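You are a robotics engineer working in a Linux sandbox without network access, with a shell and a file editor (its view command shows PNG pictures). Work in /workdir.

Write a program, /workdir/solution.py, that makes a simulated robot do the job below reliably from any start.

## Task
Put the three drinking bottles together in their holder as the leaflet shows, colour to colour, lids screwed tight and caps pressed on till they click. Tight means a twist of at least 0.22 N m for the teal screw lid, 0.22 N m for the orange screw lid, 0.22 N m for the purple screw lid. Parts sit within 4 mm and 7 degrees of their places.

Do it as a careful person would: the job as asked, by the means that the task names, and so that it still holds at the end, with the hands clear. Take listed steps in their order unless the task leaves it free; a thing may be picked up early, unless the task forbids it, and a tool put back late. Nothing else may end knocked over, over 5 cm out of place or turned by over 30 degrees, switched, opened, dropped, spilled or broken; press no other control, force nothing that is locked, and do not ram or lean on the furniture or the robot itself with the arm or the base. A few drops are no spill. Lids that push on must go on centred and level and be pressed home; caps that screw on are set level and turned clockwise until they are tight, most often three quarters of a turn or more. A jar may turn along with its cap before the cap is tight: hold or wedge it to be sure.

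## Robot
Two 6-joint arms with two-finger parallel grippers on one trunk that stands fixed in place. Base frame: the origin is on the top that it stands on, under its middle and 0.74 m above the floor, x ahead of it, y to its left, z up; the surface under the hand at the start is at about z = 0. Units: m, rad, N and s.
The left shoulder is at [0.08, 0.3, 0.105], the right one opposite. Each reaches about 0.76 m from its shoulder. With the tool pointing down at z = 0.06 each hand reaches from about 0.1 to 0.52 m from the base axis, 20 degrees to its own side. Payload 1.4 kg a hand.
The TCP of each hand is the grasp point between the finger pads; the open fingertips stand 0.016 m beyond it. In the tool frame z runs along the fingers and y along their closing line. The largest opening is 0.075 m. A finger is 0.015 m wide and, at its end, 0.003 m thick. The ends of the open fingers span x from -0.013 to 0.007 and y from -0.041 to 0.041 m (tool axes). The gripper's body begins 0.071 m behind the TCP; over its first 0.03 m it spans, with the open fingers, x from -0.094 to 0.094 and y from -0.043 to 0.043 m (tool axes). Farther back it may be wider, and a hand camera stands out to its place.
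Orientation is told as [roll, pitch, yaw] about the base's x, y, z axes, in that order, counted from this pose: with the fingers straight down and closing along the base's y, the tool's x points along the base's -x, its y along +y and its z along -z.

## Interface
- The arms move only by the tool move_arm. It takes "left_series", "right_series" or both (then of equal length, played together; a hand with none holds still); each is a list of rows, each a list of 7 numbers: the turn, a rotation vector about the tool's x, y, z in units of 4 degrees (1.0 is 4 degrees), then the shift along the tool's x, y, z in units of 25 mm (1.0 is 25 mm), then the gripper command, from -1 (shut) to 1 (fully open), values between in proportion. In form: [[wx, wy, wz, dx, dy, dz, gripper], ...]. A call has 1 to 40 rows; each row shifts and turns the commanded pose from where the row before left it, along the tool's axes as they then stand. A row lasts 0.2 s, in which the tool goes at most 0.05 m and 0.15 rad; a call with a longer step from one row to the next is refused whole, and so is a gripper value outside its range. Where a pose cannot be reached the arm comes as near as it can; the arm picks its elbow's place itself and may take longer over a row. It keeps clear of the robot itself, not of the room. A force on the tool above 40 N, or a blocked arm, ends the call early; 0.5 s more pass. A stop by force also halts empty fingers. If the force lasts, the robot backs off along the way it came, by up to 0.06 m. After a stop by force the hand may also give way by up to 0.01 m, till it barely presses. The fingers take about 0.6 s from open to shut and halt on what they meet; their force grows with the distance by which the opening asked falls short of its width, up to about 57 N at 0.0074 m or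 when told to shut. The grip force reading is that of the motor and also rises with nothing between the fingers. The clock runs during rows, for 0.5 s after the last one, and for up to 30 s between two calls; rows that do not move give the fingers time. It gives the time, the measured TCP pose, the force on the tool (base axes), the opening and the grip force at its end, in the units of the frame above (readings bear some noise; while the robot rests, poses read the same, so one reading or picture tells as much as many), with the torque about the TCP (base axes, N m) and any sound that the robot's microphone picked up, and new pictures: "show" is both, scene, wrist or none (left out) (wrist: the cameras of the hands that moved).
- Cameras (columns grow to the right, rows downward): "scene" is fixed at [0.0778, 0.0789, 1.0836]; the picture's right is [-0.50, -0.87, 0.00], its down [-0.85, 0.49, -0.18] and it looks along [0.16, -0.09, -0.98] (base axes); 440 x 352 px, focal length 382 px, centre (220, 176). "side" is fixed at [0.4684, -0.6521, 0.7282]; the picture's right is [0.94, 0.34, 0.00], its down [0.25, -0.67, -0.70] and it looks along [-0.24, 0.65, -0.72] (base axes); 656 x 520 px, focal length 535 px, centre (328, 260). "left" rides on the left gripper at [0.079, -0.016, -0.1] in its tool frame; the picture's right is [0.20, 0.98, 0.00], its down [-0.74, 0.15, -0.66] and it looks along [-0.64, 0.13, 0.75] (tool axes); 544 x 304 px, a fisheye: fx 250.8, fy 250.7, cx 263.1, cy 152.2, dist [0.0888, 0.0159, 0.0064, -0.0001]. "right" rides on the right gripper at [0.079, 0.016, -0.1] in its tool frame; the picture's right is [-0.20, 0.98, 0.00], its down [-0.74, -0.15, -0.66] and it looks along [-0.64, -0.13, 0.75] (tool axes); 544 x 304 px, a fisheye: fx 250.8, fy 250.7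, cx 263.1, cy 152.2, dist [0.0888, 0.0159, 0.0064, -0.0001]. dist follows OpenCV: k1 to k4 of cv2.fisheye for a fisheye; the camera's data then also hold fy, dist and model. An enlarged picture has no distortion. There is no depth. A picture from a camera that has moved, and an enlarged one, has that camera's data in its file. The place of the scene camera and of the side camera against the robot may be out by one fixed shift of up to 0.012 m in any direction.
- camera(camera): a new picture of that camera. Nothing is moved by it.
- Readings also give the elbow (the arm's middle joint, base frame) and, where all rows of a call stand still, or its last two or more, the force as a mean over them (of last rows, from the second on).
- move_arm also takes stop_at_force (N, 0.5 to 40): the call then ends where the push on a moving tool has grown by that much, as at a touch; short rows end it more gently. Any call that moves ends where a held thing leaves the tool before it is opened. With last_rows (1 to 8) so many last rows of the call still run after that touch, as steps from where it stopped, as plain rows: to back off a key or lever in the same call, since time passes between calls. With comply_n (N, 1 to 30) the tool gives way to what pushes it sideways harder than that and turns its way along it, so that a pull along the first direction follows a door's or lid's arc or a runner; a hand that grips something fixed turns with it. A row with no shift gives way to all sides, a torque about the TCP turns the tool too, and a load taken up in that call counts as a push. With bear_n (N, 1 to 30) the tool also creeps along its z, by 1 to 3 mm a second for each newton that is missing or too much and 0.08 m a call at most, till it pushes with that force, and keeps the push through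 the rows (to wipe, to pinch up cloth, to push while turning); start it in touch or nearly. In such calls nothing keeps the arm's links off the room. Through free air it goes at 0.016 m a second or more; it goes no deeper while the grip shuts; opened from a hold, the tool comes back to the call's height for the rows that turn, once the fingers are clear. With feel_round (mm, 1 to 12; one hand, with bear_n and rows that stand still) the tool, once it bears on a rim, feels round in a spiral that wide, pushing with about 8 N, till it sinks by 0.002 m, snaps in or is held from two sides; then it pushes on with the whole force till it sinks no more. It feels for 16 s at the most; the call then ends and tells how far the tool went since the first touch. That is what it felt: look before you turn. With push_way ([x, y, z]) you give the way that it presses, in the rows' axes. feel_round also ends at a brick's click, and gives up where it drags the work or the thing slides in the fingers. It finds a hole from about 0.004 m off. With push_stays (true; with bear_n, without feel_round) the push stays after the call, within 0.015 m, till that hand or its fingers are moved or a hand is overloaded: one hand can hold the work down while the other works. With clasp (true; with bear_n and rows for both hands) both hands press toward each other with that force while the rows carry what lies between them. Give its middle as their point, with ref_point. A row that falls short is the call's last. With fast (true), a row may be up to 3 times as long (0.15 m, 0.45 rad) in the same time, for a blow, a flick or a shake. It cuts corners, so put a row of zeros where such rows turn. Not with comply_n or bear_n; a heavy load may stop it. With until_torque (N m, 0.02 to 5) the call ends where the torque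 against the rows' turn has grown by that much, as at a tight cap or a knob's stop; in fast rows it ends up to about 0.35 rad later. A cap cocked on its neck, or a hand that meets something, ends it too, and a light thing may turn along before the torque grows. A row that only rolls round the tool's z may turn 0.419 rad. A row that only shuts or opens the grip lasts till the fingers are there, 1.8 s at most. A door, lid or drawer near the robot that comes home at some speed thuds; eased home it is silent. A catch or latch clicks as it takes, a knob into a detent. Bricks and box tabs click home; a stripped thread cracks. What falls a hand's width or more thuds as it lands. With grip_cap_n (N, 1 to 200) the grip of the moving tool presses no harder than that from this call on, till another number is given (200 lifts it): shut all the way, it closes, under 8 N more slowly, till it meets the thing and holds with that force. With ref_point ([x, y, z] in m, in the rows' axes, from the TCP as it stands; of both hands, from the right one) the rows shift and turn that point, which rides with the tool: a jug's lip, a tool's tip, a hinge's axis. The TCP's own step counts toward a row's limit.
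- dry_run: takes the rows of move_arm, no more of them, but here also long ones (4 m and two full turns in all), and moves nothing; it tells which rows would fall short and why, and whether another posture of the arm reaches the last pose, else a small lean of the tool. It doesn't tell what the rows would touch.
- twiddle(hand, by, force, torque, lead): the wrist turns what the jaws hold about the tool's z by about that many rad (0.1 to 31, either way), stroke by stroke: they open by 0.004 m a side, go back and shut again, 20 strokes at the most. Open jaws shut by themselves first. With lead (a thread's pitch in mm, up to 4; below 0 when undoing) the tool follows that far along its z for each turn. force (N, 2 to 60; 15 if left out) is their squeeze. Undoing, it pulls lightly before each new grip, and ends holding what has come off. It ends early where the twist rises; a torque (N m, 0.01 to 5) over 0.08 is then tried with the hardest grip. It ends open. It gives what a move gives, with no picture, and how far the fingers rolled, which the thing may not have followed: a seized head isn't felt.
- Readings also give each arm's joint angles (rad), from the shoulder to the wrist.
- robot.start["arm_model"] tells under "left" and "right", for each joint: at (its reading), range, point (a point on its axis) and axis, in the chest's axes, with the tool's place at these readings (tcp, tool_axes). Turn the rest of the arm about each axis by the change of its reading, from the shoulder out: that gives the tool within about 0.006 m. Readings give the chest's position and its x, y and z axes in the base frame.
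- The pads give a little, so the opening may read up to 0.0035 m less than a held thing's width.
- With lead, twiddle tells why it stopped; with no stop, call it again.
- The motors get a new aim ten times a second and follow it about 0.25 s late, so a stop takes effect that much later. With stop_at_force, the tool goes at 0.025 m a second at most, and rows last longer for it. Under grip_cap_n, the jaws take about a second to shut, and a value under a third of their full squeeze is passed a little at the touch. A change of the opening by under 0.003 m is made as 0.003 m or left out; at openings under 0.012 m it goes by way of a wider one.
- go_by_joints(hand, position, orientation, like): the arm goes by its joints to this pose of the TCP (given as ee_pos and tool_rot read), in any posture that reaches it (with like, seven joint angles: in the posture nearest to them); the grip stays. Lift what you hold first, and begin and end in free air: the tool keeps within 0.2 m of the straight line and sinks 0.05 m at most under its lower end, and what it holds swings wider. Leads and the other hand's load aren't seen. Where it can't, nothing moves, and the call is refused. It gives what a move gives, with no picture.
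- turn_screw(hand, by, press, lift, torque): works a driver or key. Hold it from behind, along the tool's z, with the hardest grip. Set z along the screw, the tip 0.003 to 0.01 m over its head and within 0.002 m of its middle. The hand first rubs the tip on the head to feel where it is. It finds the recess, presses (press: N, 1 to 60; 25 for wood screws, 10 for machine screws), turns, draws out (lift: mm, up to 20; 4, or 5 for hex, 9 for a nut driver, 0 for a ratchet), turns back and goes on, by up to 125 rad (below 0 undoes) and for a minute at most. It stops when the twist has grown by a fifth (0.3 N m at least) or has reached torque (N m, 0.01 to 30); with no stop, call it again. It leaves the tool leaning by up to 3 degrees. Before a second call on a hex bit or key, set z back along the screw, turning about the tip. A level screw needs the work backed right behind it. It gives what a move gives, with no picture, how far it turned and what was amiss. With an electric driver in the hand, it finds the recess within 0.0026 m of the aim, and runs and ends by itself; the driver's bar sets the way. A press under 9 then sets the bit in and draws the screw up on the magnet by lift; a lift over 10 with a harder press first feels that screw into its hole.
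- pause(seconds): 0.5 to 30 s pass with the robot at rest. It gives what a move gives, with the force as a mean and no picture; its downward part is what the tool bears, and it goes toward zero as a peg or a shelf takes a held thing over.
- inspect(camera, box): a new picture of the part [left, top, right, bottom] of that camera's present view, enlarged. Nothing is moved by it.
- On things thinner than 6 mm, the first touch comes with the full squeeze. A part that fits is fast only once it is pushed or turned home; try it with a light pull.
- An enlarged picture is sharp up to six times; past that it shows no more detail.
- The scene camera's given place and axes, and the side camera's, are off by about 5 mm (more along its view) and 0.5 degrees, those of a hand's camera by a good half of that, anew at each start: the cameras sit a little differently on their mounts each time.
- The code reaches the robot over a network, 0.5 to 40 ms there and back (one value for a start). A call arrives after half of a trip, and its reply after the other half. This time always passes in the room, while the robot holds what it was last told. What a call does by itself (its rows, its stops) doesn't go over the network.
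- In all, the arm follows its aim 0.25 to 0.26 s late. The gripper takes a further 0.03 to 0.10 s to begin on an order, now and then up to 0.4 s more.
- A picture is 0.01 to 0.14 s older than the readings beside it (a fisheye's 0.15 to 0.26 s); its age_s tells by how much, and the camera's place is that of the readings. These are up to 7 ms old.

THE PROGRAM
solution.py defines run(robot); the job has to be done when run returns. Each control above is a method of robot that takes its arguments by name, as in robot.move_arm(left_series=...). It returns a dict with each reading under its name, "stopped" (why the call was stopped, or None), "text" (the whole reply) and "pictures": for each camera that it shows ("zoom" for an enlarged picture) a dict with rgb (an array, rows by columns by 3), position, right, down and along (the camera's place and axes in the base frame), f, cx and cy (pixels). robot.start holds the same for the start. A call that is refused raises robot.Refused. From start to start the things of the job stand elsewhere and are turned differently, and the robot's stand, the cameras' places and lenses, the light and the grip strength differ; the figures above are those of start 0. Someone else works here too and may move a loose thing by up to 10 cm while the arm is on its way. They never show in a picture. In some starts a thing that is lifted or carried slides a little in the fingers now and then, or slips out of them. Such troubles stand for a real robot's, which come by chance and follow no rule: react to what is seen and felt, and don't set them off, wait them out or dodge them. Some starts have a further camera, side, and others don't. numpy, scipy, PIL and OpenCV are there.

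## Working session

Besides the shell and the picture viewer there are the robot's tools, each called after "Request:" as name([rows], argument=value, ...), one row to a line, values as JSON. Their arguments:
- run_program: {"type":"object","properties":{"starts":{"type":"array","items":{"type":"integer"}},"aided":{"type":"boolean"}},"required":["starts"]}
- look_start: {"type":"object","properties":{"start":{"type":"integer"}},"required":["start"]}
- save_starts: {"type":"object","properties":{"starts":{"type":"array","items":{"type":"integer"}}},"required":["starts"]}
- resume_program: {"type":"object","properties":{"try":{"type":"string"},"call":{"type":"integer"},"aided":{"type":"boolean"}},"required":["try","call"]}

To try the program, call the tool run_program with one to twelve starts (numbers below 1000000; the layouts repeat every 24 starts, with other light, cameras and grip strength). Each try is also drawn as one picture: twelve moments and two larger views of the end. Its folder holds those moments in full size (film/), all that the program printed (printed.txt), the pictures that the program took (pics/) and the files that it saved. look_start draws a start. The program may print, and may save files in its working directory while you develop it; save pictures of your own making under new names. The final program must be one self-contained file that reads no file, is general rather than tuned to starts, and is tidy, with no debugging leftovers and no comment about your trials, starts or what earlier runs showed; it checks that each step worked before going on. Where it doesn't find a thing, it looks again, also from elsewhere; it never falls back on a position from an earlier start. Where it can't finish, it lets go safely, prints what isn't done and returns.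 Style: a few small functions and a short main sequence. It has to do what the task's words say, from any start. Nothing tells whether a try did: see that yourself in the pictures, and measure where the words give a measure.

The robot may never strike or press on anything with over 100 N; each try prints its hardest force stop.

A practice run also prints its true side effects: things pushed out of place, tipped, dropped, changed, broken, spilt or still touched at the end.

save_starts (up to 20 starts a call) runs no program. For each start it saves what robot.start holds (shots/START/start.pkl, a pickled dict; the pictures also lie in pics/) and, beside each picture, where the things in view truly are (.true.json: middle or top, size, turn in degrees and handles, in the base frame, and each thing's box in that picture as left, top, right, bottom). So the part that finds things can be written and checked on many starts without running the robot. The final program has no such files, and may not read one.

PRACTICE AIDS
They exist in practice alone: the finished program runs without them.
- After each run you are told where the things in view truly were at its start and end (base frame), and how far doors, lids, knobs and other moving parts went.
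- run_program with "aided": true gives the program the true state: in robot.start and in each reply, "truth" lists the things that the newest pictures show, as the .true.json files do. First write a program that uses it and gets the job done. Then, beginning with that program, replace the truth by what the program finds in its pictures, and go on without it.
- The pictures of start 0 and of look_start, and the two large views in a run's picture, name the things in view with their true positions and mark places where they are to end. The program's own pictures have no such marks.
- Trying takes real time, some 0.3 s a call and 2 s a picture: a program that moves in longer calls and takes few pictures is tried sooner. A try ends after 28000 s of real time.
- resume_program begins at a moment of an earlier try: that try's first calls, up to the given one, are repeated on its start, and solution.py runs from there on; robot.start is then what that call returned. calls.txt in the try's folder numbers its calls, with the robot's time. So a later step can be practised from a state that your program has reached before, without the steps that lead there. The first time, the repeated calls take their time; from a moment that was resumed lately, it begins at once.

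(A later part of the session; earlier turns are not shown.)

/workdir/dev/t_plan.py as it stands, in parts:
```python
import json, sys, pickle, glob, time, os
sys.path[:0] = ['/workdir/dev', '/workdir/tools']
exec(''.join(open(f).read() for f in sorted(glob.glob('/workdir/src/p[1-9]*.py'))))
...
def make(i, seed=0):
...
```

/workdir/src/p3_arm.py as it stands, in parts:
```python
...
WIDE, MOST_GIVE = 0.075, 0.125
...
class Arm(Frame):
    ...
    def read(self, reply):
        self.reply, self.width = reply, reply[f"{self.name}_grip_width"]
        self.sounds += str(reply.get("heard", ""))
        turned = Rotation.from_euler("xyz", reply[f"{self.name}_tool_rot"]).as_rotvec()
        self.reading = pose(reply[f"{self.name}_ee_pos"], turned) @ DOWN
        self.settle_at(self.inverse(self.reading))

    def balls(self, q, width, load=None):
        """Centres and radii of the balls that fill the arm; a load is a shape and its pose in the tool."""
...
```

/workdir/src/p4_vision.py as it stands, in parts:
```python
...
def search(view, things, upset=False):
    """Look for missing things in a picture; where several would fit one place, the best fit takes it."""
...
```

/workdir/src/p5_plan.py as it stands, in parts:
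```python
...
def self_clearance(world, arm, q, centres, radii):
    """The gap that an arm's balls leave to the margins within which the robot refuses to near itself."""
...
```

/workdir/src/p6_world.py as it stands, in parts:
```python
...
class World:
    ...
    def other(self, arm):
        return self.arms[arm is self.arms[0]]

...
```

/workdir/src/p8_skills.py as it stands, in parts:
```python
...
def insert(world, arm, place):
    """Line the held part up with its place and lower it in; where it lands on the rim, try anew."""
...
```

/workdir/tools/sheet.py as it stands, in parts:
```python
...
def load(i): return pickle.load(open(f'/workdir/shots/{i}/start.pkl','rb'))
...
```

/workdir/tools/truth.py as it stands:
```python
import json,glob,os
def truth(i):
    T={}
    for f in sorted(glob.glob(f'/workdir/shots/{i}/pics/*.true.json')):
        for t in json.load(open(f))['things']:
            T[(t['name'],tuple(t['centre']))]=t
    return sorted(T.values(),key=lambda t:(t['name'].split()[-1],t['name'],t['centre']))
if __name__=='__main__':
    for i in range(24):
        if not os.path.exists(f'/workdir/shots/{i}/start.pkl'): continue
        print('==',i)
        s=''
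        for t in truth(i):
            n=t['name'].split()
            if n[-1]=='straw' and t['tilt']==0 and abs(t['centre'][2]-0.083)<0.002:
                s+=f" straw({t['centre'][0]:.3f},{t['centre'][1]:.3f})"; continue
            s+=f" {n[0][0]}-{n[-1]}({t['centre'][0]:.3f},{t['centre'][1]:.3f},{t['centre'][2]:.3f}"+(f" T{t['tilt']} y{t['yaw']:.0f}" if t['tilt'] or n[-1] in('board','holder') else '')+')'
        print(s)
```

```bash
cd /workdir && python - <<'E'
import re,glob,collections,numpy as np
S=collections.defaultdict(list)
for f in glob.glob('runs/02[34]_*/notes.txt'):
    if 'start13' in f: continue
    for l in open(f):
        m=re.match(r'\[\d+\]\s+see (\w+) (.*)',l)
        if m:
            for t in m[2].split():
                n,q=t.split(':')
                if q!='none': S[m[1],n.strip('!')[-1]].append(int(q))
for k,v in sorted(S.items()): print(k,len(v),np.percentile(v,[1,5,10,25,50,75,95]))
E
grep -h "confirm" runs/024_*/notes.txt | cut -d'[' -f2,3 | awk '{print $3,$4,$5,$6,$7,$8,$9,$10}' | sort | awk '{printf "%s | ", $0} END {print ""}' | cut -c1-5000; sed -n 380,406p runs/024_start7/notes.txt | cut -c1-200
```

```text
('hand', 'B') 891 [34. 48. 54. 63. 72. 78. 85.]
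('hand', 'C') 282 [34.81 52.05 63.   72.   79.5  84.75 88.  ]
('hand', 'H') 182 [42.62 51.05 53.   59.   65.   71.   80.  ]
('hand', 'K') 429 [ 29.56  45.4   54.    61.    68.    90.   102.6 ]
('hand', 'L') 891 [50.  56.5 62.  70.  75.  79.  84. ]
('hand', 'S') 538 [38.  46.  50.  60.  67.5 73.  82. ]
('hand', 'U') 213 [11.84 33.   39.   49.   57.   62.   72.  ]
('hand', 'V') 54 [29.54 40.3  42.3  47.   53.   55.75 58.  ]
('scene', 'B') 1289 [37. 47. 53. 62. 70. 80. 87.]
('scene', 'C') 695 [39.94 63.   71.   75.   77.   80.   84.3 ]
('scene', 'H') 847 [49. 53. 56. 61. 68. 76. 81.]
('scene', 'K') 614 [35. 49. 52. 55. 60. 84. 99.]
('scene', 'L') 1318 [32.   51.85 59.   64.   69.   71.   77.  ]
('scene', 'S') 937 [38.  53.  61.  67.  70.  73.  81.2]
('scene', 'U') 664 [33.26 44.   52.   61.   68.   70.   72.  ]
('scene', 'V') 154 [18.53 20.   43.3  48.   50.   52.   62.  ]
basket False [0. 0. 0.0001]    | basket False [0. 0. 0.0001]    | basket False [0. 0. 0.0001]    | basket False [0. 0. 0.0001]    | basket True [ 0.4312 -8.7605 0.4823]   | basket True [ 1.373 -0.3922 0.2639]   | basket True [0.1885 0.3142 0.2285]    | basket True [0.3759 0.4314 0.3361]    | basket True [0.3937 0.2511 0.2022]    | basket True [0.397 1.0287 0.0602]    | basket True [0.43 0.6671 0.4772]    | basket True [0.4586 0.8106 0.0209]    | basket True [0.5443 0.2656 0.2261]    | basket True [0.5521 0.3609 0.1248]    | basket True [0.614 0.1883 0.199 ]   | basket True [0.6635 0.3747 0.1388]    | basket True [0.6675 1.1861 0.2068]    | basket True [0.6845 0.6709 0.0788]    | basket True [0.7015 0.7625 0.3551]    | basket True [0.7445 0.6737 0.1439]    | basket True [0.7619 0.4548 0.201 ]   | basket True [0.9011 0.4319 0.3398]    | basket True [0.9384 0.3226 0.1398]    | basket True [0.9836 0.1621 0.0913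]    | basket True [1.1023 0.4199 0.0908]    | basket True [1.3135 0.3217 0.6058]    | orange bottle True [ 0.3376 -0.444 0.3253]  | orange bottle True [ 1.1249 -0.1044 0.2793]  | orange bottle True [0.3569 1.6504 0.1653]   | orange bottle True [0.6146 2.5654 0.899 ]  | orange bottle True [0.7525 1.8971 0.4654]   | orange bottle True [0.7565 1.8356 0.568 ]  | orange bottle True [1.3283 2.1334 0.425 ]  | orange bottle True [1.3892 1.1542 0.7407]   | orange cap True [ 0.1775 -0.0098 0.1088]  | orange cap True [0.0922 0.0282 0.1646]   | orange cap True [0.2995 0.1444 0.3057]   | orange cap True [0.3238 0.0896 0.2912]   | orange cap True [0.5243 0.4439 0.1222]   | orange lid True [ 0.0132 -0.7203 0.1788]  | orange lid True [ 0.1315 -0.2484 0.233 ] | orange lid True [ 0.286 -1.1905 0.1839]  | orange lid True [ 0.3302 -0.1086 0.0938]  | orange lid True [ 1.1083 -0.6087 0.2767]  | orange lid True [0.0334 0.3625 0.1093]   | orange lid True [0.1765 8.8169 0.2555]   | orange lid True [0.1802 8.9928 0.1561]   | orange lid True [0.2126 8.5806 0.0647]   | orange lid True [0.325 8.6999 0.1172]   | orange lid True [0.5379 8.4472 0.1569]   | orange lid True [0.697 9.023 0.433]   | purple bottle True [ 1.4101 -1.476 0.8022]  | purple bottle True [ 1.8047 -0.846 1.2032]  | purple bottle True [0.5437 0.5375 0.4074]   | purple bottle True [0.728 1.6297 0.4292]   | purple bottle True [0.7624 1.2701 0.688 ]  | purple bottle True [1.095 1.6827 0.1253]   | purple bottle True [1.3209 1.2862 0.4176]   | purple bottle True [2.0155 0.8801 0.3071]   | purple cap True [0.1332 0.017 0.1489]   | purple cap True [0.2806 0.3199 0.1117]   | purple cap True [0.3015 0.3019 0.1263]   | purple cap True [0.3366 0.0499 0.1432]   | purple cap True [0.4812 0.3498 0.0691]   | purple lid True [ 0.0725 -0.5399 0.3213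]  | purple lid True [ 0.3839 -0.3462 0.2579]  | purple lid True [ 0.3955 -0.4872 0.3491]  | purple lid True [ 0.4416 -0.3724 0.258 ] | purple lid True [ 0.9191 -0.8847 0.2852]  | purple lid True [0.1545 8.5771 0.0941]   | purple lid True [0.1681 8.7093 0.2828]   | purple lid True [0.1902 8.8469 0.2776]   | purple lid True [0.1911 8.6146 0.2385]   | purple lid True [0.2129 0.2351 0.2908]   | purple lid True [0.2194 8.974 0.2702]   | purple lid True [0.3818 8.7873 0.3266]   | straw True [ 0.2656 -0.2487 0.2547]   | straw True [ 0.4506 -0.0443 0.1061]   | straw True [ 0.5052 -0.2999 0.1379]   | straw True [ 0.5167 -0.1747 0.0705]   | straw True [0.0721 0.0442 0.148 ]   | straw True [0.239 0.7271 0.2637]    | straw True [0.2407 1.1044 0.1992]    | straw True [0.2544 0.248 0.0998]    | straw True [0.3281 0.3241 0.0952]    | straw True [0.4202 0.8814 0.2195]    | straw True [0.4318 0.004 0.0455]    | straw True [0.5389 0.2043 0.0198]    | straw True [0.8017 0.162 0.0953]    | straw True [0.8082 0.1874 0.0307]    | straw True [1.0631 0.2365 0.2515]    | teal bottle True [ 1.9481 -0.3554 0.5116]  | teal bottle True [0.6142 1.1739 0.453 ]  | teal bottle True [0.6607 1.077 0.8579]   | teal bottle True [0.8402 1.6142 0.6311]   | teal bottle True [1.0347 1.4501 0.6303]   | teal bottle True [1.0829 0.5378 0.5436]   | teal bottle True [1.1301 0.0103 0.4737]   | teal bottle True [1.7307 0.7245 0.5362]   | teal cap True [0.0987 0.0136 0.1784]   | teal cap True [0.2159 0.143 0.0944]   | teal cap True [0.2952 0.3386 0.0391]   | teal cap True [0.3202 0.2779 0.1941]   | teal cap True [0.3624 0.3346 0.047 ]  | teal lid True [ 0.2984 -0.5539 0.3198]  | teal lid True [ 0.3766 -0.6495 0.1462]  | teal lid True [ 0.683 -1.3051 0.2361]  | teal lid True [0.0736 8.5378 0.1933]   | teal lid True [0.226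 0.0771 0.0242]   | teal lid True [0.2267 8.5195 0.126 ]  | teal lid True [0.2459 9.0239 0.3684]   | teal lid True [0.3975 0.2936 0.2239]   | teal lid True [0.4579 8.8471 0.2264]   | teal lid True [0.5663 8.8779 0.4004]   | 
[437] checkpoint lid_437
[438]   move left 27 err [3.9 1.2 0.3] [ 0.3 -0.  -0.5] F [0.9, 0.2, 0.8] T [0.0, -0.01, -0.03] w 0.0708  
[447]   see scene H:76 tB:74 oB:86 pB:71 K:57 K:57 tL:62 oL:63 pL:70 S:60 S:58 S:59 tC:70 pC:81 U:61 U:63
[448]   see scene pL:70 oC:none pC:82
[449]   move left 17 err [1.9 0.3 0.8] [-0.  -0.1  0.2] F [0.2, 0.5, 0.7] T [-0.01, 0.0, -0.01] w 0.0708  
[450]   see hand oC:none pC:77
[451]   move left 20 err [-0.8 -0.3 -0.4] [-0.2  0.2 -0.3] F [-0.4, -0.6, -1.1] T [0.03, -0.04, 0.03] w 0.0708  
[452]   see hand U:36 U:62
[452]   found U[0.252 0.572 0.028]z1.00 lost missing oC
[453]   move left 8 err [-0.4 -0.4  0.9] [0.2 0.3 0.4] F [1.0, 0.2, 0.4] T [0.04, 0.02, 0.01] w 0.0708  
[454]   move right 26 err [-0.8 -3.3  0.6] [-0.4 -0.2 -0.1] F [0.0, -1.0, 0.2] T [0.0, 0.0, 0.0] w 0.0712  
[455]   see hand H:74 tL:67 S:46 S:40 S:66 pC:69
[456]   move right 24 err [ 1.9  1.5 -1.4] [ 0.3 -0.   0.5] F [-0.8, 0.4, -1.2] T [-0.03, -0.06, 0.06] w 0.0712  
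[457]   move left 33 err [64.1 52.7  5.8] [-2.3  2.6 13.6] F [1.1, -1.9, 2.1] T [0.04, -0.02, -0.01] w 0.0708  
[458]   move left 31 err [-0.6  0.6  3.3] [ 0.6  0.2 -0.2] F [1.6, 0.1, 1.1] T [0.02, 0.07, 0.01] w 0.0708  
[460]   move right 40 err [-2.6 -3.1  0.5] [-0.3  0.6  0.8] F [-1.9, -2.2, -2.1] T [0.05, -0.07, 0.06] w 0.0708  
[461]   see hand H:53 tB:64 K:46 oL:50 pL:67 pC:65 U:54
[463]   move right 39 err [-4.4  1.9 -3.4] [ 0.5 -0.1 -0.7] F [-2.5, -0.6, -0.4] T [-0.01, -0.01, 0.1] w 0.0712  
[464]   move left 13 err [ 0.7 -0.3  0.1] [ 0.1 -0.3 -0.1] F [-1.0, 1.3, -2.2] T [0.02, -0.03, 0.0] w 0.0708  
[465]   see hand tB:53 K:60
[466]   move right 1 err [ 0.5  0.9 -0.9] [ 0.2 -0.1 -0.1] F [-0.9, 0.3, -1.2] T [0.0, 0.0, 0.06] w 0.0712  
[467]   move left 11 err [ 0.1 -1.3  3. ] [-0.3 -0.   0.3] F [1.5, 0.3, 0.0] T [0.04, 0.04, 0.03] w 0.0708  
[468]   see hand pL:60 tC:75
[468]   found oC[ 0.243 -0.167  0.022]z1.00 lost missing
[469]   move left 22 err [ 0.7  0.3 -1.9] [-0.1  0.  -0.3] F [3.4, -1.8, -4.1] T [0.11, 0.01, 0.08] w 0.0708  
[469] plan purple lid 0.6033823357321009 right [-0.3571  0.5345 -0.766   0.      0.      0.028 ] [-0.0006  0.0122  0.9999  0.147  -0.1155  0.0015]
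[471]   move right 20 err [ 2.2 -4.5 -1.5] [-0.6 -0.4 -0.4] F [0.0, -1.0, -0.1] T [-0.01, -0.04, -0.03] w 0.0712  
```

```bash
cd /workdir && grep -n -- "-8.7605" runs/024_*/notes.txt | cut -c1-250; python - <<'E'
import pickle,glob,re
for f in sorted(glob.glob('runs/024_*/notes.txt')):
    for l in open(f):
        m=re.match(r'\[(\d+)\]\s+move (\w+) (\d+) err \[([^\]]*)\]',l)
        if m and 'push' not in l and max(abs(float(x)) for x in m[4].split())>14: print(f[9:17],l[:330].strip())
L=pickle.load(open('runs/024_start7/log.pkl','rb'))
print(L[457][2]['text']); print(L[456][2]['text'])
E
```

```text
runs/024_start19/notes.txt:295:[334] confirm basket True [ 0.4312 -8.7605  0.4823] [('white fruit basket', [0.299, 0.194, 0.097], 91.0, 0), ('white fruit basket', [0.301, 0.107, 0.097], 25.0, 0), ('white fruit basket', [0.299, 0.021, 0.097], 76.0, 0)
start1/n [109]   move left 4 err [ -4.4  -0.7 -18.4] [ 0.2  2.1 -0.1] F [-1.0, 0.4, -2.1] T [-0.02, -0.01, 0.04] w 0.0573
start15/ [299]   move right 28 err [-71.6 -17.3 -18.2] [21.  35.1 -9.3] F [2.5, -0.6, 1.5] T [-0.01, 0.07, -0.04] w 0.0  ['stopped in row 17 (right hand): the held thing left the tool; the commanded pose is now the measured one']
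start15/ [1028]   move right 1 err [ 2.   4.4 15.9] [ 3.1 -0.2 -1.6] F [6.0, -4.7, 26.1] T [-0.93, -2.91, -0.15] w 0.0529
start15/ [1029]   move right 2 err [ 0.9  5.6 15. ] [ 3.3  0.8 -1.5] F [5.9, -6.6, 33.9] T [-1.17, -4.1, -0.55] w 0.0529
start15/ [1030]   move right 2 err [ 0.1  8.8 25.9] [ 5.2  1.5 -2.1] F [-0.2, 0.4, 2.1] T [0.12, 0.05, 0.0] w 0.0532  ['stopped in row 3 (right hand): the force on the tool passed its limit at 47 N (the readings are from after the']
start15/ [1053]   move right 2 err [ 0.2  0.5 21.8] [-1.   0.3  0.5] F [1.8, -2.2, 2.4] T [-0.02, -0.01, 0.05] w 0.0532
start15/ [1054]   move right 2 err [ 0.3  0.1 21.9] [-1.   0.3  0.4] F [0.4, 1.5, -0.1] T [-0.05, 0.03, -0.02] w 0.0532
start15/ [1055]   move right 2 err [ 0.3  0.1 21.8] [-1.   0.3  0.4] F [0.5, -0.3, 0.6] T [-0.02, 0.03, -0.02] w 0.0532
start15/ [1056]   move right 2 err [ 0.3  0.1 21.8] [-1.   0.3  0.4] F [0.3, 0.3, 0.5] T [-0.03, 0.01, -0.02] w 0.0532
start21/ [267]   move left 33 err [32.2 21.3  0.3] [-1.1  1.7  5.4] F [1.8, 2.2, -1.0] T [-0.04, 0.0, 0.04] w 0.0614  ['head pan, tilt: [-0.138, 0.848]']
start21/ [920]   move left 32 err [65.3 62.1  3.6] [-3.5  3.6 13.8] F [-0.6, -2.3, -0.6] T [0.06, -0.06, 0.09] w 0.0709  ['head pan, tilt: [-0.138, 0.848]']
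start7/n [457]   move left 33 err [64.1 52.7  5.8] [-2.3  2.6 13.6] F [1.1, -1.9, 2.1] T [0.04, -0.02, -0.01] w 0.0708
clock: 538.9
left_ee_pos: [0.1967, -0.1074, 0.2499]
left_tool_rot: [0.558, -0.018, -2.463]
left_wrist_force: [1.1, -1.9, 2.1]
left_torque: [0.04, -0.02, -0.01]
left_grip_width: 0.0708
left_finger_force: 0.0
left_joint angles: [1.438, 0.314, 0.0, 1.087, 1.243, 1.836, -1.087]
left_elbow: [0.073, 0.1991, 0.3559]
left hand out of reach, approached as far as the arm can: row 32 (row 32: the arm would meet the other arm; short by 0.039 m and 0.122 rad)
right_ee_pos: [0.1044, -0.4528, 0.2598]
right_tool_rot: [0.002, -0.639, -1.295]
right_wrist_force: [0.1, 1.2, 0.0]
right_torque: [0.04, 0.0, 0.05]
right_grip_width: 0.0712
right_finger_force: 0.1
right_joint angles: [-1.283, -0.653, 0.0, 1.754, 1.401, 1.576, 0.009]
right_elbow: [0.02, -0.165, 0.315]
left joints allow a turn about the tool's z of: [0.175, -2.618]
chest position: [0.0001, -0.0, 0.105]
chest axes: [[1.0, 0.0, 0.0], [0.0, 1.0, 0.0], [0.0, 0.0, 1.0]]
clock: 531.9
left_ee_pos: [0.1023, 0.454, 0.2617]
left_tool_rot: [0.007, -0.642, 1.305]
left_wrist_force: [1.0, -1.5, -0.3]
left_mean force: [1.27, 0.15, -0.19]
left_torque: [-0.02, 0.02, 0.03]
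left_grip_width: 0.0708
left_finger_force: 0.0
left_joint angles: [-1.288, -0.649, 0.0, 1.747, 1.401, 1.588, 0.014]
left_elbow: [0.0209, 0.1659, 0.315]
right_ee_pos: [0.1047, -0.4527, 0.2596]
right_tool_rot: [0.002, -0.637, -1.293]
right_wrist_force: [-0.8, 0.4, -1.2]
right_mean force: [-2.25, -0.39, -2.52]
right_torque: [-0.03, -0.06, 0.06]
right_grip_width: 0.0712
right_finger_force: 0.1
right_joint angles: [-1.281, -0.651, 0.0, 1.754, 1.401, 1.576, 0.009]
right_elbow: [0.0199, -0.1659, 0.315]
right joints allow a turn about the tool's z of: [2.443, -2.618]
chest position: [0.0001, -0.0, 0.105]
chest axes: [[1.0, 0.0, 0.0], [0.0, 1.0, 0.0], [0.0, 0.0, 1.0]]
```

```bash
cd /workdir && sed -n 903,960p runs/024_start15/notes.txt | cut -c1-250; python - <<'E'
import pickle
L=pickle.load(open('runs/024_start15/log.pkl','rb'))
for i in (1027,1028,1030,1054): print('\n'.join(l for l in L[i][2]['text'].split('\n') if not l.startswith(('left','chest'))))
E
R=runs/024_start15/ov; ls $R | awk '$1>"1018" && $1<"1085"' | tr '\n' ' '
```

```text
[1010]   move right 17 err [-0.7  1.2  0.5] [-0.4 -0.   0.3] F [0.5, -0.1, 1.5] T [0.01, 0.02, 0.02] w 0.0532  
[1019]   see scene H:77 tB:72 oB:81 pB:63 tL:62 oL:66 pL:71 S:73 tC:87 oC:73 pC:79 U:71 U:71 U:69 V:48 V:50 V:50
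[1019] plan teal cap 8.163537736416137 right [ 0.6414 -0.042  -0.766  -0.0045  0.0003  0.0284] [ 0.0001  0.1502  0.9887  0.1477 -0.3226  0.0028]
[1021]   move right 12 err [ 4.1 -3.1 -0.2] [ 0.1 -0.7 -0.4] F [-0.3, 0.0, 0.2] T [0.01, 0.0, -0.01] w 0.0532  
[1022]   see hand tC:56
[1023]   see scene tC:59
[1024]   move right 4 err [-1.8  2.6  1.4] [0.5 0.2 0.2] F [-0.8, -1.8, 2.1] T [-0.15, -0.52, -0.24] w 0.0532  
[1025]   see hand tC:54
[1026]   see scene tC:56
[1027]   move right 2 err [10.5 -3.4 11.8] [-0.1 -2.3  0.2] F [5.9, -4.9, 15.3] T [-0.62, -1.88, -0.3] w 0.0529  
[1028]   move right 1 err [ 2.   4.4 15.9] [ 3.1 -0.2 -1.6] F [6.0, -4.7, 26.1] T [-0.93, -2.91, -0.15] w 0.0529  
[1029]   move right 2 err [ 0.9  5.6 15. ] [ 3.3  0.8 -1.5] F [5.9, -6.6, 33.9] T [-1.17, -4.1, -0.55] w 0.0529  
[1030]   move right 2 err [ 0.1  8.8 25.9] [ 5.2  1.5 -2.1] F [-0.2, 0.4, 2.1] T [0.12, 0.05, 0.0] w 0.0532  ['stopped in row 3 (right hand): the force on the tool passed its limit at 47 N (the readings are from after the']
[1030] TROUBLE the right hand does not get to its aim
[1032]   move left 2 err [-0.2  0.1  0.1] [ 0.   0.1 -0. ] F [-0.1, -0.5, -1.8] T [0.03, 0.03, -0.02] w 0.0277  
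[1034]   move right 2 err [ 1.3 -4.  -9.3] [-2.3 -1.   0.5] F [-0.8, 1.3, 0.3] T [-0.01, -0.04, 0.0] w 0.0532  
[1034] checkpoint cap_1034
[1035]   move left 1 err [ 0.2 -0.3  1.1] [ 0.  -0.   0.2] F [0.4, 0.0, 0.6] T [-0.01, 0.0, -0.02] w 0.0277  
[1036]   move right 14 err [ 1.3 -3.  -1.8] [0.  0.2 0.3] F [0.1, 0.1, -0.3] T [0.04, 0.01, 0.01] w 0.0532  
[1045]   see scene H:77 tB:70 oB:82 pB:63 tL:62 oL:66 pL:70 S:73 tC:54 oC:73 pC:79 U:71 U:71 U:70 V!:19 V!:20 V!:16
[1045] plan teal cap 9.297689986831621 right [-0.     0.    -1.     0.    -0.     0.036] [ 0.213   0.0946  0.9725  0.1402 -0.3199  0.0064]
[1047]   move right 9 err [-0.4  0.9  0.8] [ 0.4  0.1 -0.4] F [0.2, -1.0, 0.3] T [0.06, 0.02, -0.03] w 0.0532  
[1048]   see hand tC:78
[1049]   see scene tC:75
[1050]   move right 4 err [ 1.6  0.5 -0.1] [-0.8  0.1  0.5] F [1.8, -2.2, 1.9] T [-0.01, 0.07, 0.08] w 0.0532  
[1051]   see hand tC:46
[1052]   see scene tC:59
[1053]   move right 2 err [ 0.2  0.5 21.8] [-1.   0.3  0.5] F [1.8, -2.2, 2.4] T [-0.02, -0.01, 0.05] w 0.0532  
[1054]   move right 2 err [ 0.3  0.1 21.9] [-1.   0.3  0.4] F [0.4, 1.5, -0.1] T [-0.05, 0.03, -0.02] w 0.0532  
[1055]   move right 2 err [ 0.3  0.1 21.8] [-1.   0.3  0.4] F [0.5, -0.3, 0.6] T [-0.02, 0.03, -0.02] w 0.0532  
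[1056]   move right 2 err [ 0.3  0.1 21.8] [-1.   0.3  0.4] F [0.3, 0.3, 0.5] T [-0.03, 0.01, -0.02] w 0.0532  
[1056] TROUBLE the right hand does not get to its aim
[1058]   move left 2 err [-0.9  0.2 -0.3] [ 0.1 -0.1  0.1] F [1.3, -0.2, 1.7] T [-0.03, -0.02, 0.06] w 0.0277  
[1060]   move right 2 err [-0.6  0.2 -1.1] [ 0.   0.1 -0.1] F [-0.2, -0.3, -1.6] T [-0.02, 0.01, 0.05] w 0.0532  
[1061]   move right 2 err [-0.8  0.9 -0.5] [ 0.3  0.1 -0.1] F [0.1, -0.2, -0.8] T [-0.03, 0.02, -0.01] w 0.0532  
[1062]   move right 2 err [ 2.  -1.1 -3.6] [-0.1 -0.1  0.1] F [-0.6, -0.1, -1.3] T [-0.03, -0.01, 0.02] w 0.0532  
[1062] checkpoint cap_1062
[1063]   move left 1 err [-0.1 -1.5 -0.1] [ 0.1 -0.  -0.1] F [-1.1, 0.0, 0.8] T [-0.02, -0.03, 0.01] w 0.0277  
[1064]   move right 9 err [-0.2  1.6 -0.8] [ 0.4 -0.1  0.2] F [0.9, 1.0, -1.6] T [0.02, 0.02, -0.02] w 0.0532  
[1073]   see scene H:77 tB:71 oB:81 pB:64 tL:62 oL:66 pL:71 S:73 tC:71 oC:73 pC:79 U:71 U:71 U:70 V!:19 V!:20 V!:18
[1073] plan teal cap 12.867013203762857 right [ 0.1644 -0.0558 -0.9848 -0.0012  0.0004  0.0299] [ 0.014  -0.0006  0.9999  0.1467 -0.317   0.0045]
[1075]   move right 8 err [ 0.7 -5.4  0.8] [-0.2 -0.3 -0.3] F [0.2, -1.4, 0.4] T [0.02, 0.04, 0.02] w 0.0532  
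[1076]   see hand tC:79
[1077]   see scene tC:73
[1078]   move right 2 err [-0.6  1.4 -0.3] [-0.1 -0.   0.1] F [0.2, -1.0, 0.8] T [-0.02, 0.03, 0.03] w 0.0532  
[1079]   see hand tC:78
[1080]   see scene tC:62
[1081]   move right 2 err [-1.   1.6  0.7] [-0.2 -0.1  0.1] F [0.1, -1.2, 0.0] T [0.01, 0.01, 0.02] w 0.0532  
[1082]   move right 1 err [-1.2 -0.1 -0.9] [0.2 0.1 0.2] F [0.0, 1.8, -0.1] T [-0.02, 0.04, -0.03] w 0.0532  
[1083] width 0.0378 57.6
[1084]   move right 4 err [ 0.3  0.5 -1.9] [0.1 0.3 0.1] F [0.4, 0.1, -0.9] T [-0.02, 0.0, 0.0] w 0.0378  
[1084] set aside [[ 0.      0.      1.    ]
 [ 0.26   -0.3705 -0.    ]]
[1085]   move right 5 err [ 0.7 -1.5  1.2] [ 0.3 -0.4 -0.8] F [-0.7, 0.8, -1.2] T [0.01, -0.02, -0.01] w 0.0378  
[1086]   see hand tC:83
[1087]   see scene tC:86
[1088]   move right 3 err [ 0.3 -0.2  3.7] [-0.2 -0.   0.5] F [-0.6, 0.6, 0.8] T [0.0, 0.01, -0.01] w 0.0378  
[1089]   move right 2 err [ 1.1 -0.3 15.4] [-0.3 -0.2  0.1] F [4.2, -1.8, 16.4] T [0.11, 0.19, 0.01] w 0.0378 push 
clock: 1216.3
right_ee_pos: [0.1554, -0.3255, 0.0373]
right_tool_rot: [-0.196, 0.735, -0.749]
right_wrist_force: [5.9, -4.9, 15.3]
right_torque: [-0.62, -1.88, -0.3]
right_grip_width: 0.0529
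right_finger_force: 0.0
right_joint angles: [-0.419, 0.339, 0.0, 2.218, 1.34, 1.541, 0.243]
right_elbow: [0.159, -0.3439, 0.3541]
right joints allow a turn about the tool's z of: [1.745, -2.443]
clock: 1217.2
right_ee_pos: [0.1465, -0.3168, 0.0415]
right_tool_rot: [-0.174, 0.801, -0.764]
right_wrist_force: [6.0, -4.7, 26.1]
right_torque: [-0.93, -2.91, -0.15]
right_grip_width: 0.0529
right_finger_force: 0.1
right_joint angles: [-0.433, 0.349, 0.0, 2.246, 1.358, 1.504, 0.229]
right_elbow: [0.1599, -0.346, 0.3532]
right joints allow a turn about the tool's z of: [1.571, -0.349]
clock: 1219.2
right_ee_pos: [0.1437, -0.3111, 0.0509]
right_tool_rot: [-0.164, 0.847, -0.764]
right_wrist_force: [-0.2, 0.4, 2.1]
right_torque: [0.12, 0.05, 0.0]
right_grip_width: 0.0532
right_finger_force: 0.3
right_joint angles: [-0.426, 0.349, 0.0, 2.244, 1.401, 1.482, 0.222]
right_elbow: [0.16, -0.3461, 0.3531]
right joints allow a turn about the tool's z of: [1.571, -2.443]
stops so far: 1, the hardest at 47 N
stopped in row 3 (right hand): the force on the tool passed its limit at 47 N (the readings are from after the stop); the commanded pose is now the measured one
clock: 1245.1
right_ee_pos: [0.1473, -0.3202, 0.0598]
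right_tool_rot: [0.0, -0.035, -0.591]
right_wrist_force: [0.4, 1.5, -0.1]
right_torque: [-0.05, 0.03, -0.02]
right_grip_width: 0.0532
right_finger_force: 0.0
right_joint angles: [-0.335, -0.595, 0.0, 2.494, 1.208, 1.58, 0.257]
right_elbow: [-0.061, -0.258, 0.324]
right hand out of reach, approached as far as the arm can: row 1 (row 1: the arm would meet the robot's body; short by 0.011 m and 0.017 rad)
right joints allow a turn about the tool's z of: [0.175, 0.0]
stops so far: 1, the hardest at 47 N
1019.jpg 1022.jpg 1023.jpg 1025.jpg 1026.jpg 1045.jpg 1048.jpg 1049.jpg 1051.jpg 1052.jpg 1073.jpg 1076.jpg 1077.jpg 1079.jpg 1080.jpg 
```

```bash
cd /workdir && sed -n 242,322p runs/024_start15/notes.txt | cut -c1-200; for s in 0 1 4 7 13 15 19 21; do echo $s $(grep " width" runs/024_start$s/notes.txt | awk '$3>0.036 && $3<0.05 {print $3}'); done
```

```text
[286] plan basket 1.4607905945795407 right [ 0.9659 -0.1921 -0.1736 -0.0068  0.0013  0.0702] [-0.0952 -0.9924  0.0783  0.2277 -0.1895  0.0236]
[288]   move right 9 err [-1.1 -1.4 -3.8] [-0.1  0.3 -0.1] F [1.1, -1.2, 0.5] T [0.0, 0.01, 0.01] w 0.0613  
[289]   see hand K:101
[290]   see scene K:102 oC:54
[291]   move right 2 err [2.4 1.7 2.6] [ 0.1 -0.4  0.1] F [-0.4, -0.8, 0.8] T [-0.02, 0.03, -0.02] w 0.0613  
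[292]   see hand K:92
[293]   see scene K:104
[294]   move right 2 err [-1.1  0.8 -1.1] [ 0.1  0.1 -0. ] F [0.1, -0.1, 1.0] T [-0.01, 0.01, -0.01] w 0.0613  
[295]   move right 1 err [-1.1 -0.  -2.1] [0.1 0.2 0. ] F [-1.3, 1.4, -0.5] T [-0.01, 0.03, 0.01] w 0.0613  
[296]   move right 1 err [ 0.8  0.1 -0. ] [0.  0.1 0.1] F [-0.5, 0.7, -0.4] T [0.0, -0.02, -0.03] w 0.0613  
[297] width 0.0454 57.8
[298]   move right 4 err [-0.  -1.2 -0.4] [-0.2  0.  -0.5] F [0.5, 0.5, -1.7] T [0.0, -0.01, 0.02] w 0.0454  
[299]   move right 28 err [-71.6 -17.3 -18.2] [21.  35.1 -9.3] F [2.5, -0.6, 1.5] T [-0.01, 0.07, -0.04] w 0.0  ['stopped in row 17 (right hand): the held thing left the tool; the commanded pose is no
[299] TROUBLE the right arm was stopped on its way: stopped in row 17 (right hand): the held thing left the tool; the commanded pose is now the measured one
[301]   move left 2 err [-1.  -0.7 -0.9] [0.  0.1 0.1] F [0.2, 0.1, -1.6] T [0.01, -0.04, -0.02] w 0.0619  
[302] checkpoint basket_302
[303]   move left 1 err [ 0.2 -0.7  2.2] [ 0.2 -0.2  0. ] F [3.0, -1.5, 2.6] T [-0.07, 0.03, 0.11] w 0.0619  
[304]   move right 14 err [ 0.3 -0.3 -0.6] [ 0.  -0.1 -0. ] F [0.3, -1.0, 0.7] T [0.01, 0.04, -0.03] w 0.0619  
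[313]   see scene H:76 tB:75 oB:71 pB:70 K:58 K:55 tL:73 oL:70 pL:73 S:70 S:70 S:70 tC:88 oC:83 pC:75 U:72 U:71 U:70
[313]   found K[0.117 0.025 0.029]z-0.05 lost missing
[314]   see scene K:65
[314] plan basket 0.7233371511992795 left [ 0.9827 -0.0644 -0.1736  0.      0.      0.069 ] [ 0.8207 -0.5713 -0.0094  0.0871  0.0462  0.0298]
[316]   move left 21 err [-2.6  2.6  1.7] [-0.2 -0.   0. ] F [-0.8, 1.9, 0.5] T [0.01, -0.01, 0.03] w 0.0619  
[317]   see hand K:87
[318]   see scene K:78
[319]   move left 2 err [ 2.5 -2.4 -0.9] [ 0.1  0.4 -0.3] F [0.5, -1.8, 0.6] T [0.0, 0.01, 0.02] w 0.0619  
[320]   see hand K:88
[321]   see scene K:75
[322]   move left 2 err [1.6 0.2 1.2] [-0.3 -0.1  0.2] F [0.0, 0.2, 0.0] T [-0.02, 0.02, -0.03] w 0.0619  
[323]   move left 1 err [-0.5  0.4 -1.5] [ 0.1  0.  -0.1] F [0.3, 0.5, 0.1] T [0.01, 0.03, 0.03] w 0.0619  
[324] width 0.0465 57.9
[325]   move left 4 err [ 0.5 -1.4 -4.1] [ 0.3  0.2 -0.1] F [1.1, 0.3, -0.7] T [-0.02, -0.02, -0.01] w 0.0465  
[325] set aside [[ 0.9914 -0.1111  0.0698]
 [ 0.3433  0.4436  0.0194]]
[326]   move left 17 err [-4.1  1.9  3.2] [-0.3 -0.8  0.1] F [-0.7, -0.4, -0.7] T [-0.03, -0.04, 0.0] w 0.0465  
[327]   see hand K:91
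[328]   see scene K:94 U:41
[329]   move left 3 err [1.8 0.9 3.6] [-0.  -0.4  0.1] F [0.3, 1.0, 0.8] T [-0.02, -0.03, 0.01] w 0.0465  
[330]   move left 2 err [0.3 0.5 7.4] [ 0.6  0.3 -0.4] F [6.4, 2.1, 5.6] T [-0.09, 0.0, 0.03] w 0.0465 push 
[331]   move left 1 err [-0.5 -0.2  0.8] [ 0.2  0.3 -0. ] F [1.3, 1.0, 2.6] T [-0.07, 0.03, 0.01] w 0.0465 push 
[333]   move left 3 err [-1.5  1.1 -1.6] [0.2 0.6 0. ] F [-2.2, -0.5, -0.7] T [0.03, -0.04, 0.0] w 0.0616  
[333] checkpoint basket_333
[334]   move left 23 err [ 1.5 -1.1  0.5] [-0.1  0.3 -0. ] F [-0.3, 0.2, 0.6] T [-0.01, -0.01, 0.01] w 0.0616  
[343]   see scene H:76 tB:77 oB:71 pB:70 K:58 K:55 K:85 tL:72 oL:70 pL:73 S:70 S:70 S:70 tC:88 oC:83 pC:75 U:72 U:71 U:70
[344]   move left 1 err [ 0.9 -0.8  0. ] [-0.  -0.1 -0.1] F [1.1, -0.2, 0.7] T [0.0, 0.0, 0.04] w 0.0616  
[344] plan basket 1.4287870705450967 left [ 0.9979 -0.0654  0.     -0.007   0.0005  0.069 ] [ 0.9926 -0.104   0.0625  0.3438  0.4472  0.0218]
[346]   move left 21 err [-0.7  1.1 -2.4] [ 0.1 -0.2 -0.1] F [-4.5, -1.4, -1.9] T [0.0, -0.04, 0.04] w 0.0616  
[347]   see hand K:82
[348]   see scene K:89
[349]   move left 2 err [ 0.2 -1.7  2.6] [-0.3 -0.2 -0. ] F [-2.7, -0.4, 1.0] T [-0.04, 0.02, -0.03] w 0.0616  
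[350]   see hand K:85
[351]   see scene K:85
[352]   move left 2 err [0.1 0.4 1.4] [ 0.   0.1 -0. ] F [0.4, 0.7, 0.9] T [0.01, 0.02, -0.01] w 0.0616  
[353] width 0.0454 57.9
[354]   move left 3 err [-1.2  0.3 -5.7] [-0.   0.8  0.2] F [-1.4, 0.0, -1.5] T [-0.01, -0.01, -0.01] w 0.0454  
[355]   move left 20 err [ 0.9  2.6 -0.2] [ 0.6 -0.1  0.3] F [-0.7, 1.6, -0.9] T [0.02, -0.01, 0.04] w 0.0454  
[356]   see hand oB:none K:85
[357]   see scene H:67 oB:79 pB:58 K:63 K:59 K:92
[358]   move left 2 err [ 1.  -1.6  3.5] [ 0.1 -0.3 -0.1] F [0.2, -0.1, 0.2] T [0.06, -0.02, 0.02] w 0.0454  
[359]   move left 1 err [-0.7 -0.5 -0.9] [-0.   0.1 -0.1] F [-0.1, -0.1, 0.8] T [0.05, 0.03, -0.01] w 0.0454  
[360]   see hand oB:71 K:85
[361]   see scene H:64 oB:79 pB:71 K:61 K:57 K:96
[361] line up [ 0.3969 63.6892  0.1291]
[362]   move left 1 err [-0.7  0.7  0.7] [-0.2  0.  -0. ] F [-0.1, -0.4, -0.2] T [0.0, -0.06, -0.01] w 0.0454  
[363]   move left 1 err [-0.1  0.5 -1.1] [-0.1  0.1  0.1] F [-0.4, 1.7, 1.3] T [0.03, 0.01, 0.03] w 0.0454  
[364]   move left 1 err [ 0.  -0.6 -0.9] [ 0.2  0.2 -0.1] F [-0.5, 0.1, 0.1] T [0.02, 0.04, -0.03] w 0.0454  
[365]   move left 1 err [ 0.6 -0.2  0.8] [-0.1 -0.3  0.1] F [-0.5, 0.4, -0.2] T [-0.01, -0.04, 0.02] w 0.0454  
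[366]   move left 1 err [-0.5 -0.  -1.4] [-0.   0.2  0. ] F [-0.1, -0.4, -0.2] T [0.01, -0.04, -0.03] w 0.0454  
[367]   see hand tB:62 oB:70 K:57 K:95
[368]   see scene H:65 oB:79 pB:68 K:63 K:59 K:99
[368] trial [ 0.3282 46.7844  0.2213] [('white fruit basket', [0.349, -0.006, 0.097], 34.0, 0), ('white fruit basket', [0.35, -0.179, 0.097], 32.0, 0), ('white fruit basket', [0.351, -0.091, 0.143], -
[369]   move left 4 err [ 0.3 -0.7  1.3] [-0.1 -0.2  0. ] F [0.7, -0.4, 1.4] T [0.02, 0.04, -0.01] w 0.0454 push 
[370]   move left 1 err [ 0.2 -0.3  0.1] [0.  0.  0.1] F [-0.3, 1.4, -0.8] T [-0.07, 0.0, -0.08] w 0.0454 push 
[372]   move left 4 err [ 1.5 -1.1 -1.6] [-0.1 -0.1 -0.2] F [1.4, -0.9, 0.2] T [-0.04, 0.06, -0.03] w 0.0613  
[373]   see hand tB:58 oB:76 K:66 K:60
[374]   see scene H:64 tB:74 oB:79 pB:68 K:59 K:56 K:51
[374] confirm basket True [ 1.373  -0.3922  0.2639] [('white fruit basket', [0.349, -0.006, 0.097], 34.0, 0), ('white fruit basket', [0.35, -0.179, 0.097], 32.0, 0), ('white fruit basket', [0.35, -0.0
[374] TROUBLE no free way for the left arm
[376] TROUBLE no free way for the left arm
[379]   move left 33 err [-1.4  0.7  0. ] [-0.1  0.1  0.1] F [0.2, -0.2, -0.1] T [-0.01, -0.02, 0.01] w 0.0613  
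[379] checkpoint lid_379
0 0.046 0.0464 0.0467 0.038 0.038 0.0369
1 0.0466 0.0467 0.0459 0.0379 0.0374 0.0371
4 0.0464 0.0462
7 0.0452 0.0452 0.0468
13 0.0461 0.0461 0.0467 0.0457 0.0396 0.0399 0.0399 0.0464 0.0454
15 0.0465 0.0462 0.0459 0.0454 0.0465 0.0454 0.0378 0.0372 0.0378 0.0372
19 0.0462 0.0459 0.0462 0.0452 0.0377 0.0377 0.0377
21 0.0454 0.0466 0.0439 0.0378 0.0374 0.0374
```

```bash
cd /workdir && export OMP_NUM_THREADS=1 OPENBLAS_NUM_THREADS=1; cat > /tmp/a.py <<'E'
import sys; sys.path.insert(0,'/workdir/dev')
from t_plan import *
np.set_printoptions(precision=3)
import re
w=make(7)
for run in sorted(glob.glob('/workdir/runs/02[34]_*')):
    L=pickle.load(open(run+'/log.pkl','rb'))
    for i,(n,k,r,dt) in enumerate(L):
        if 'out of reach' in r.get('text',''):
            t=[l for l in r['text'].split('\n') if 'out of reach' in l][0]
            for a in w.arms: a.read(r)
            arm=w.arms[t.startswith('right')]; o=w.other(arm)
            c,rad=arm.balls(arm.q,arm.width); c2,r2=o.balls(o.q,o.width)
            D=cdist(c,c2)-rad[:,None]-r2; k=np.unravel_index(D.argmin(),D.shape)
            print(run[-11:],i,t[t.index('('):][:90],'gap other',D.min().round(3),k,'self',self_clearance(w,arm,arm.q[None],c[None],rad))
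for a in w.arms:
    c,rad=a.balls(a.parked,WIDE); print((norm(c[:,:2]-a.foot[:2],axis=1)+rad).max(), (c[:,2]+rad).max(), (c[5:,2]-rad[5:]).min())
    k=(norm(c[:,:2]-a.foot[:2],axis=1)+rad).argmax(); print(k,c[k])
E
python /tmp/a.py; grep -h "trial" runs/02[34]_*/notes.txt | python -c "
import sys,re,collections
S=collections.defaultdict(list)
for l in sys.stdin:
    v=re.search(r'trial \[([^\]]*)\]',l)[1].split(); m=re.search(r\"\('([^']*)'\",l); S[m[1].split()[-1] if m else '?'].append(round(float(v[1]),1))
for k,v in S.items(): print(k,sorted(v))"
```

```text
024_start15 1053 (row 1: the arm would meet the robot's body; short by 0.008 m and 0.0 rad) gap other 0.348 (np.int64(4), np.int64(4)) self [-0.014]
024_start15 1054 (row 1: the arm would meet the robot's body; short by 0.011 m and 0.017 rad) gap other 0.348 (np.int64(4), np.int64(4)) self [-0.014]
024_start15 1055 (row 1: the arm would meet the robot's body; short by 0.011 m and 0.017 rad) gap other 0.348 (np.int64(4), np.int64(4)) self [-0.014]
024_start15 1056 (row 1: the arm would meet the robot's body; short by 0.011 m and 0.017 rad) gap other 0.348 (np.int64(4), np.int64(4)) self [-0.014]
024_start15 1062 (row 2: joint 4 at its end (1 is at the shoulder); short by 0.005 m and 0.0 rad) gap other 0.354 (np.int64(4), np.int64(4)) self [0.015]
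024_start21 267 (row 33: the arm would meet the other arm; short by 0.033 m and 0.087 rad) gap other 0.029 (np.int64(33), np.int64(4)) self [0.018]
024_start21 920 (row 30: the arm would meet the other arm; short by 0.007 m and 0.017 rad) gap other 0.027 (np.int64(12), np.int64(5)) self [0.011]
/024_start7 457 (row 32: the arm would meet the other arm; short by 0.039 m and 0.122 rad) gap other 0.03 (np.int64(33), np.int64(4)) self [0.005]
0.20917357727533525 0.5155016335627755 0.24564449122573787
79 [0.062 0.496 0.357]
0.20917357727533525 0.5155016335627755 0.24564449122573787
79 [ 0.159 -0.469  0.357]
bottle [4.8, 5.7, 7.6, 8.6, 8.9, 9.7, 10.1, 10.3, 13.6, 14.6, 14.9, 15.1, 15.2, 15.3, 15.3, 15.5, 15.5, 15.6, 15.8, 15.9, 16.0, 16.0, 16.3, 16.4, 16.5, 16.8, 16.9, 16.9, 17.1, 18.0, 18.3, 20.0, 20.9, 23.3, 24.6, 24.7, 25.1, 25.5, 25.8, 25.9, 26.3, 26.7, 28.2, 28.8, 29.1]
basket [36.4, 39.9, 39.9, 41.1, 41.4, 41.6, 42.1, 42.1, 44.0, 45.5, 46.6, 46.8, 46.9, 47.1, 47.1, 47.3, 47.5, 47.5, 47.9, 48.1, 48.2, 48.2, 48.3, 48.3, 48.5, 48.7, 48.7, 48.9, 48.9, 49.1, 49.1, 49.1, 49.1, 49.4, 49.4]
lid [8.5, 8.5, 8.5, 8.5, 8.5, 8.6, 8.6, 8.6, 8.7, 8.7, 8.7, 8.7, 8.7, 8.8, 8.8, 8.8, 8.8, 8.9, 8.9, 8.9, 8.9, 9.0, 9.0, 9.1, 9.3, 9.6, 13.3, 13.4]
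straw [105.6, 109.1, 109.2, 110.9, 111.5, 111.5, 114.1, 115.0, 115.7, 116.3, 116.8, 116.9, 117.1, 117.4, 117.7, 117.8, 118.4, 118.6, 118.8, 118.8, 118.9, 119.0]
cap [1.3, 1.4, 1.4, 1.4, 1.4, 1.4, 1.4, 1.5, 1.5, 1.5, 1.5, 1.6, 1.7, 1.7, 2.0, 2.1, 2.3, 2.9, 3.0, 3.0, 3.2]
```

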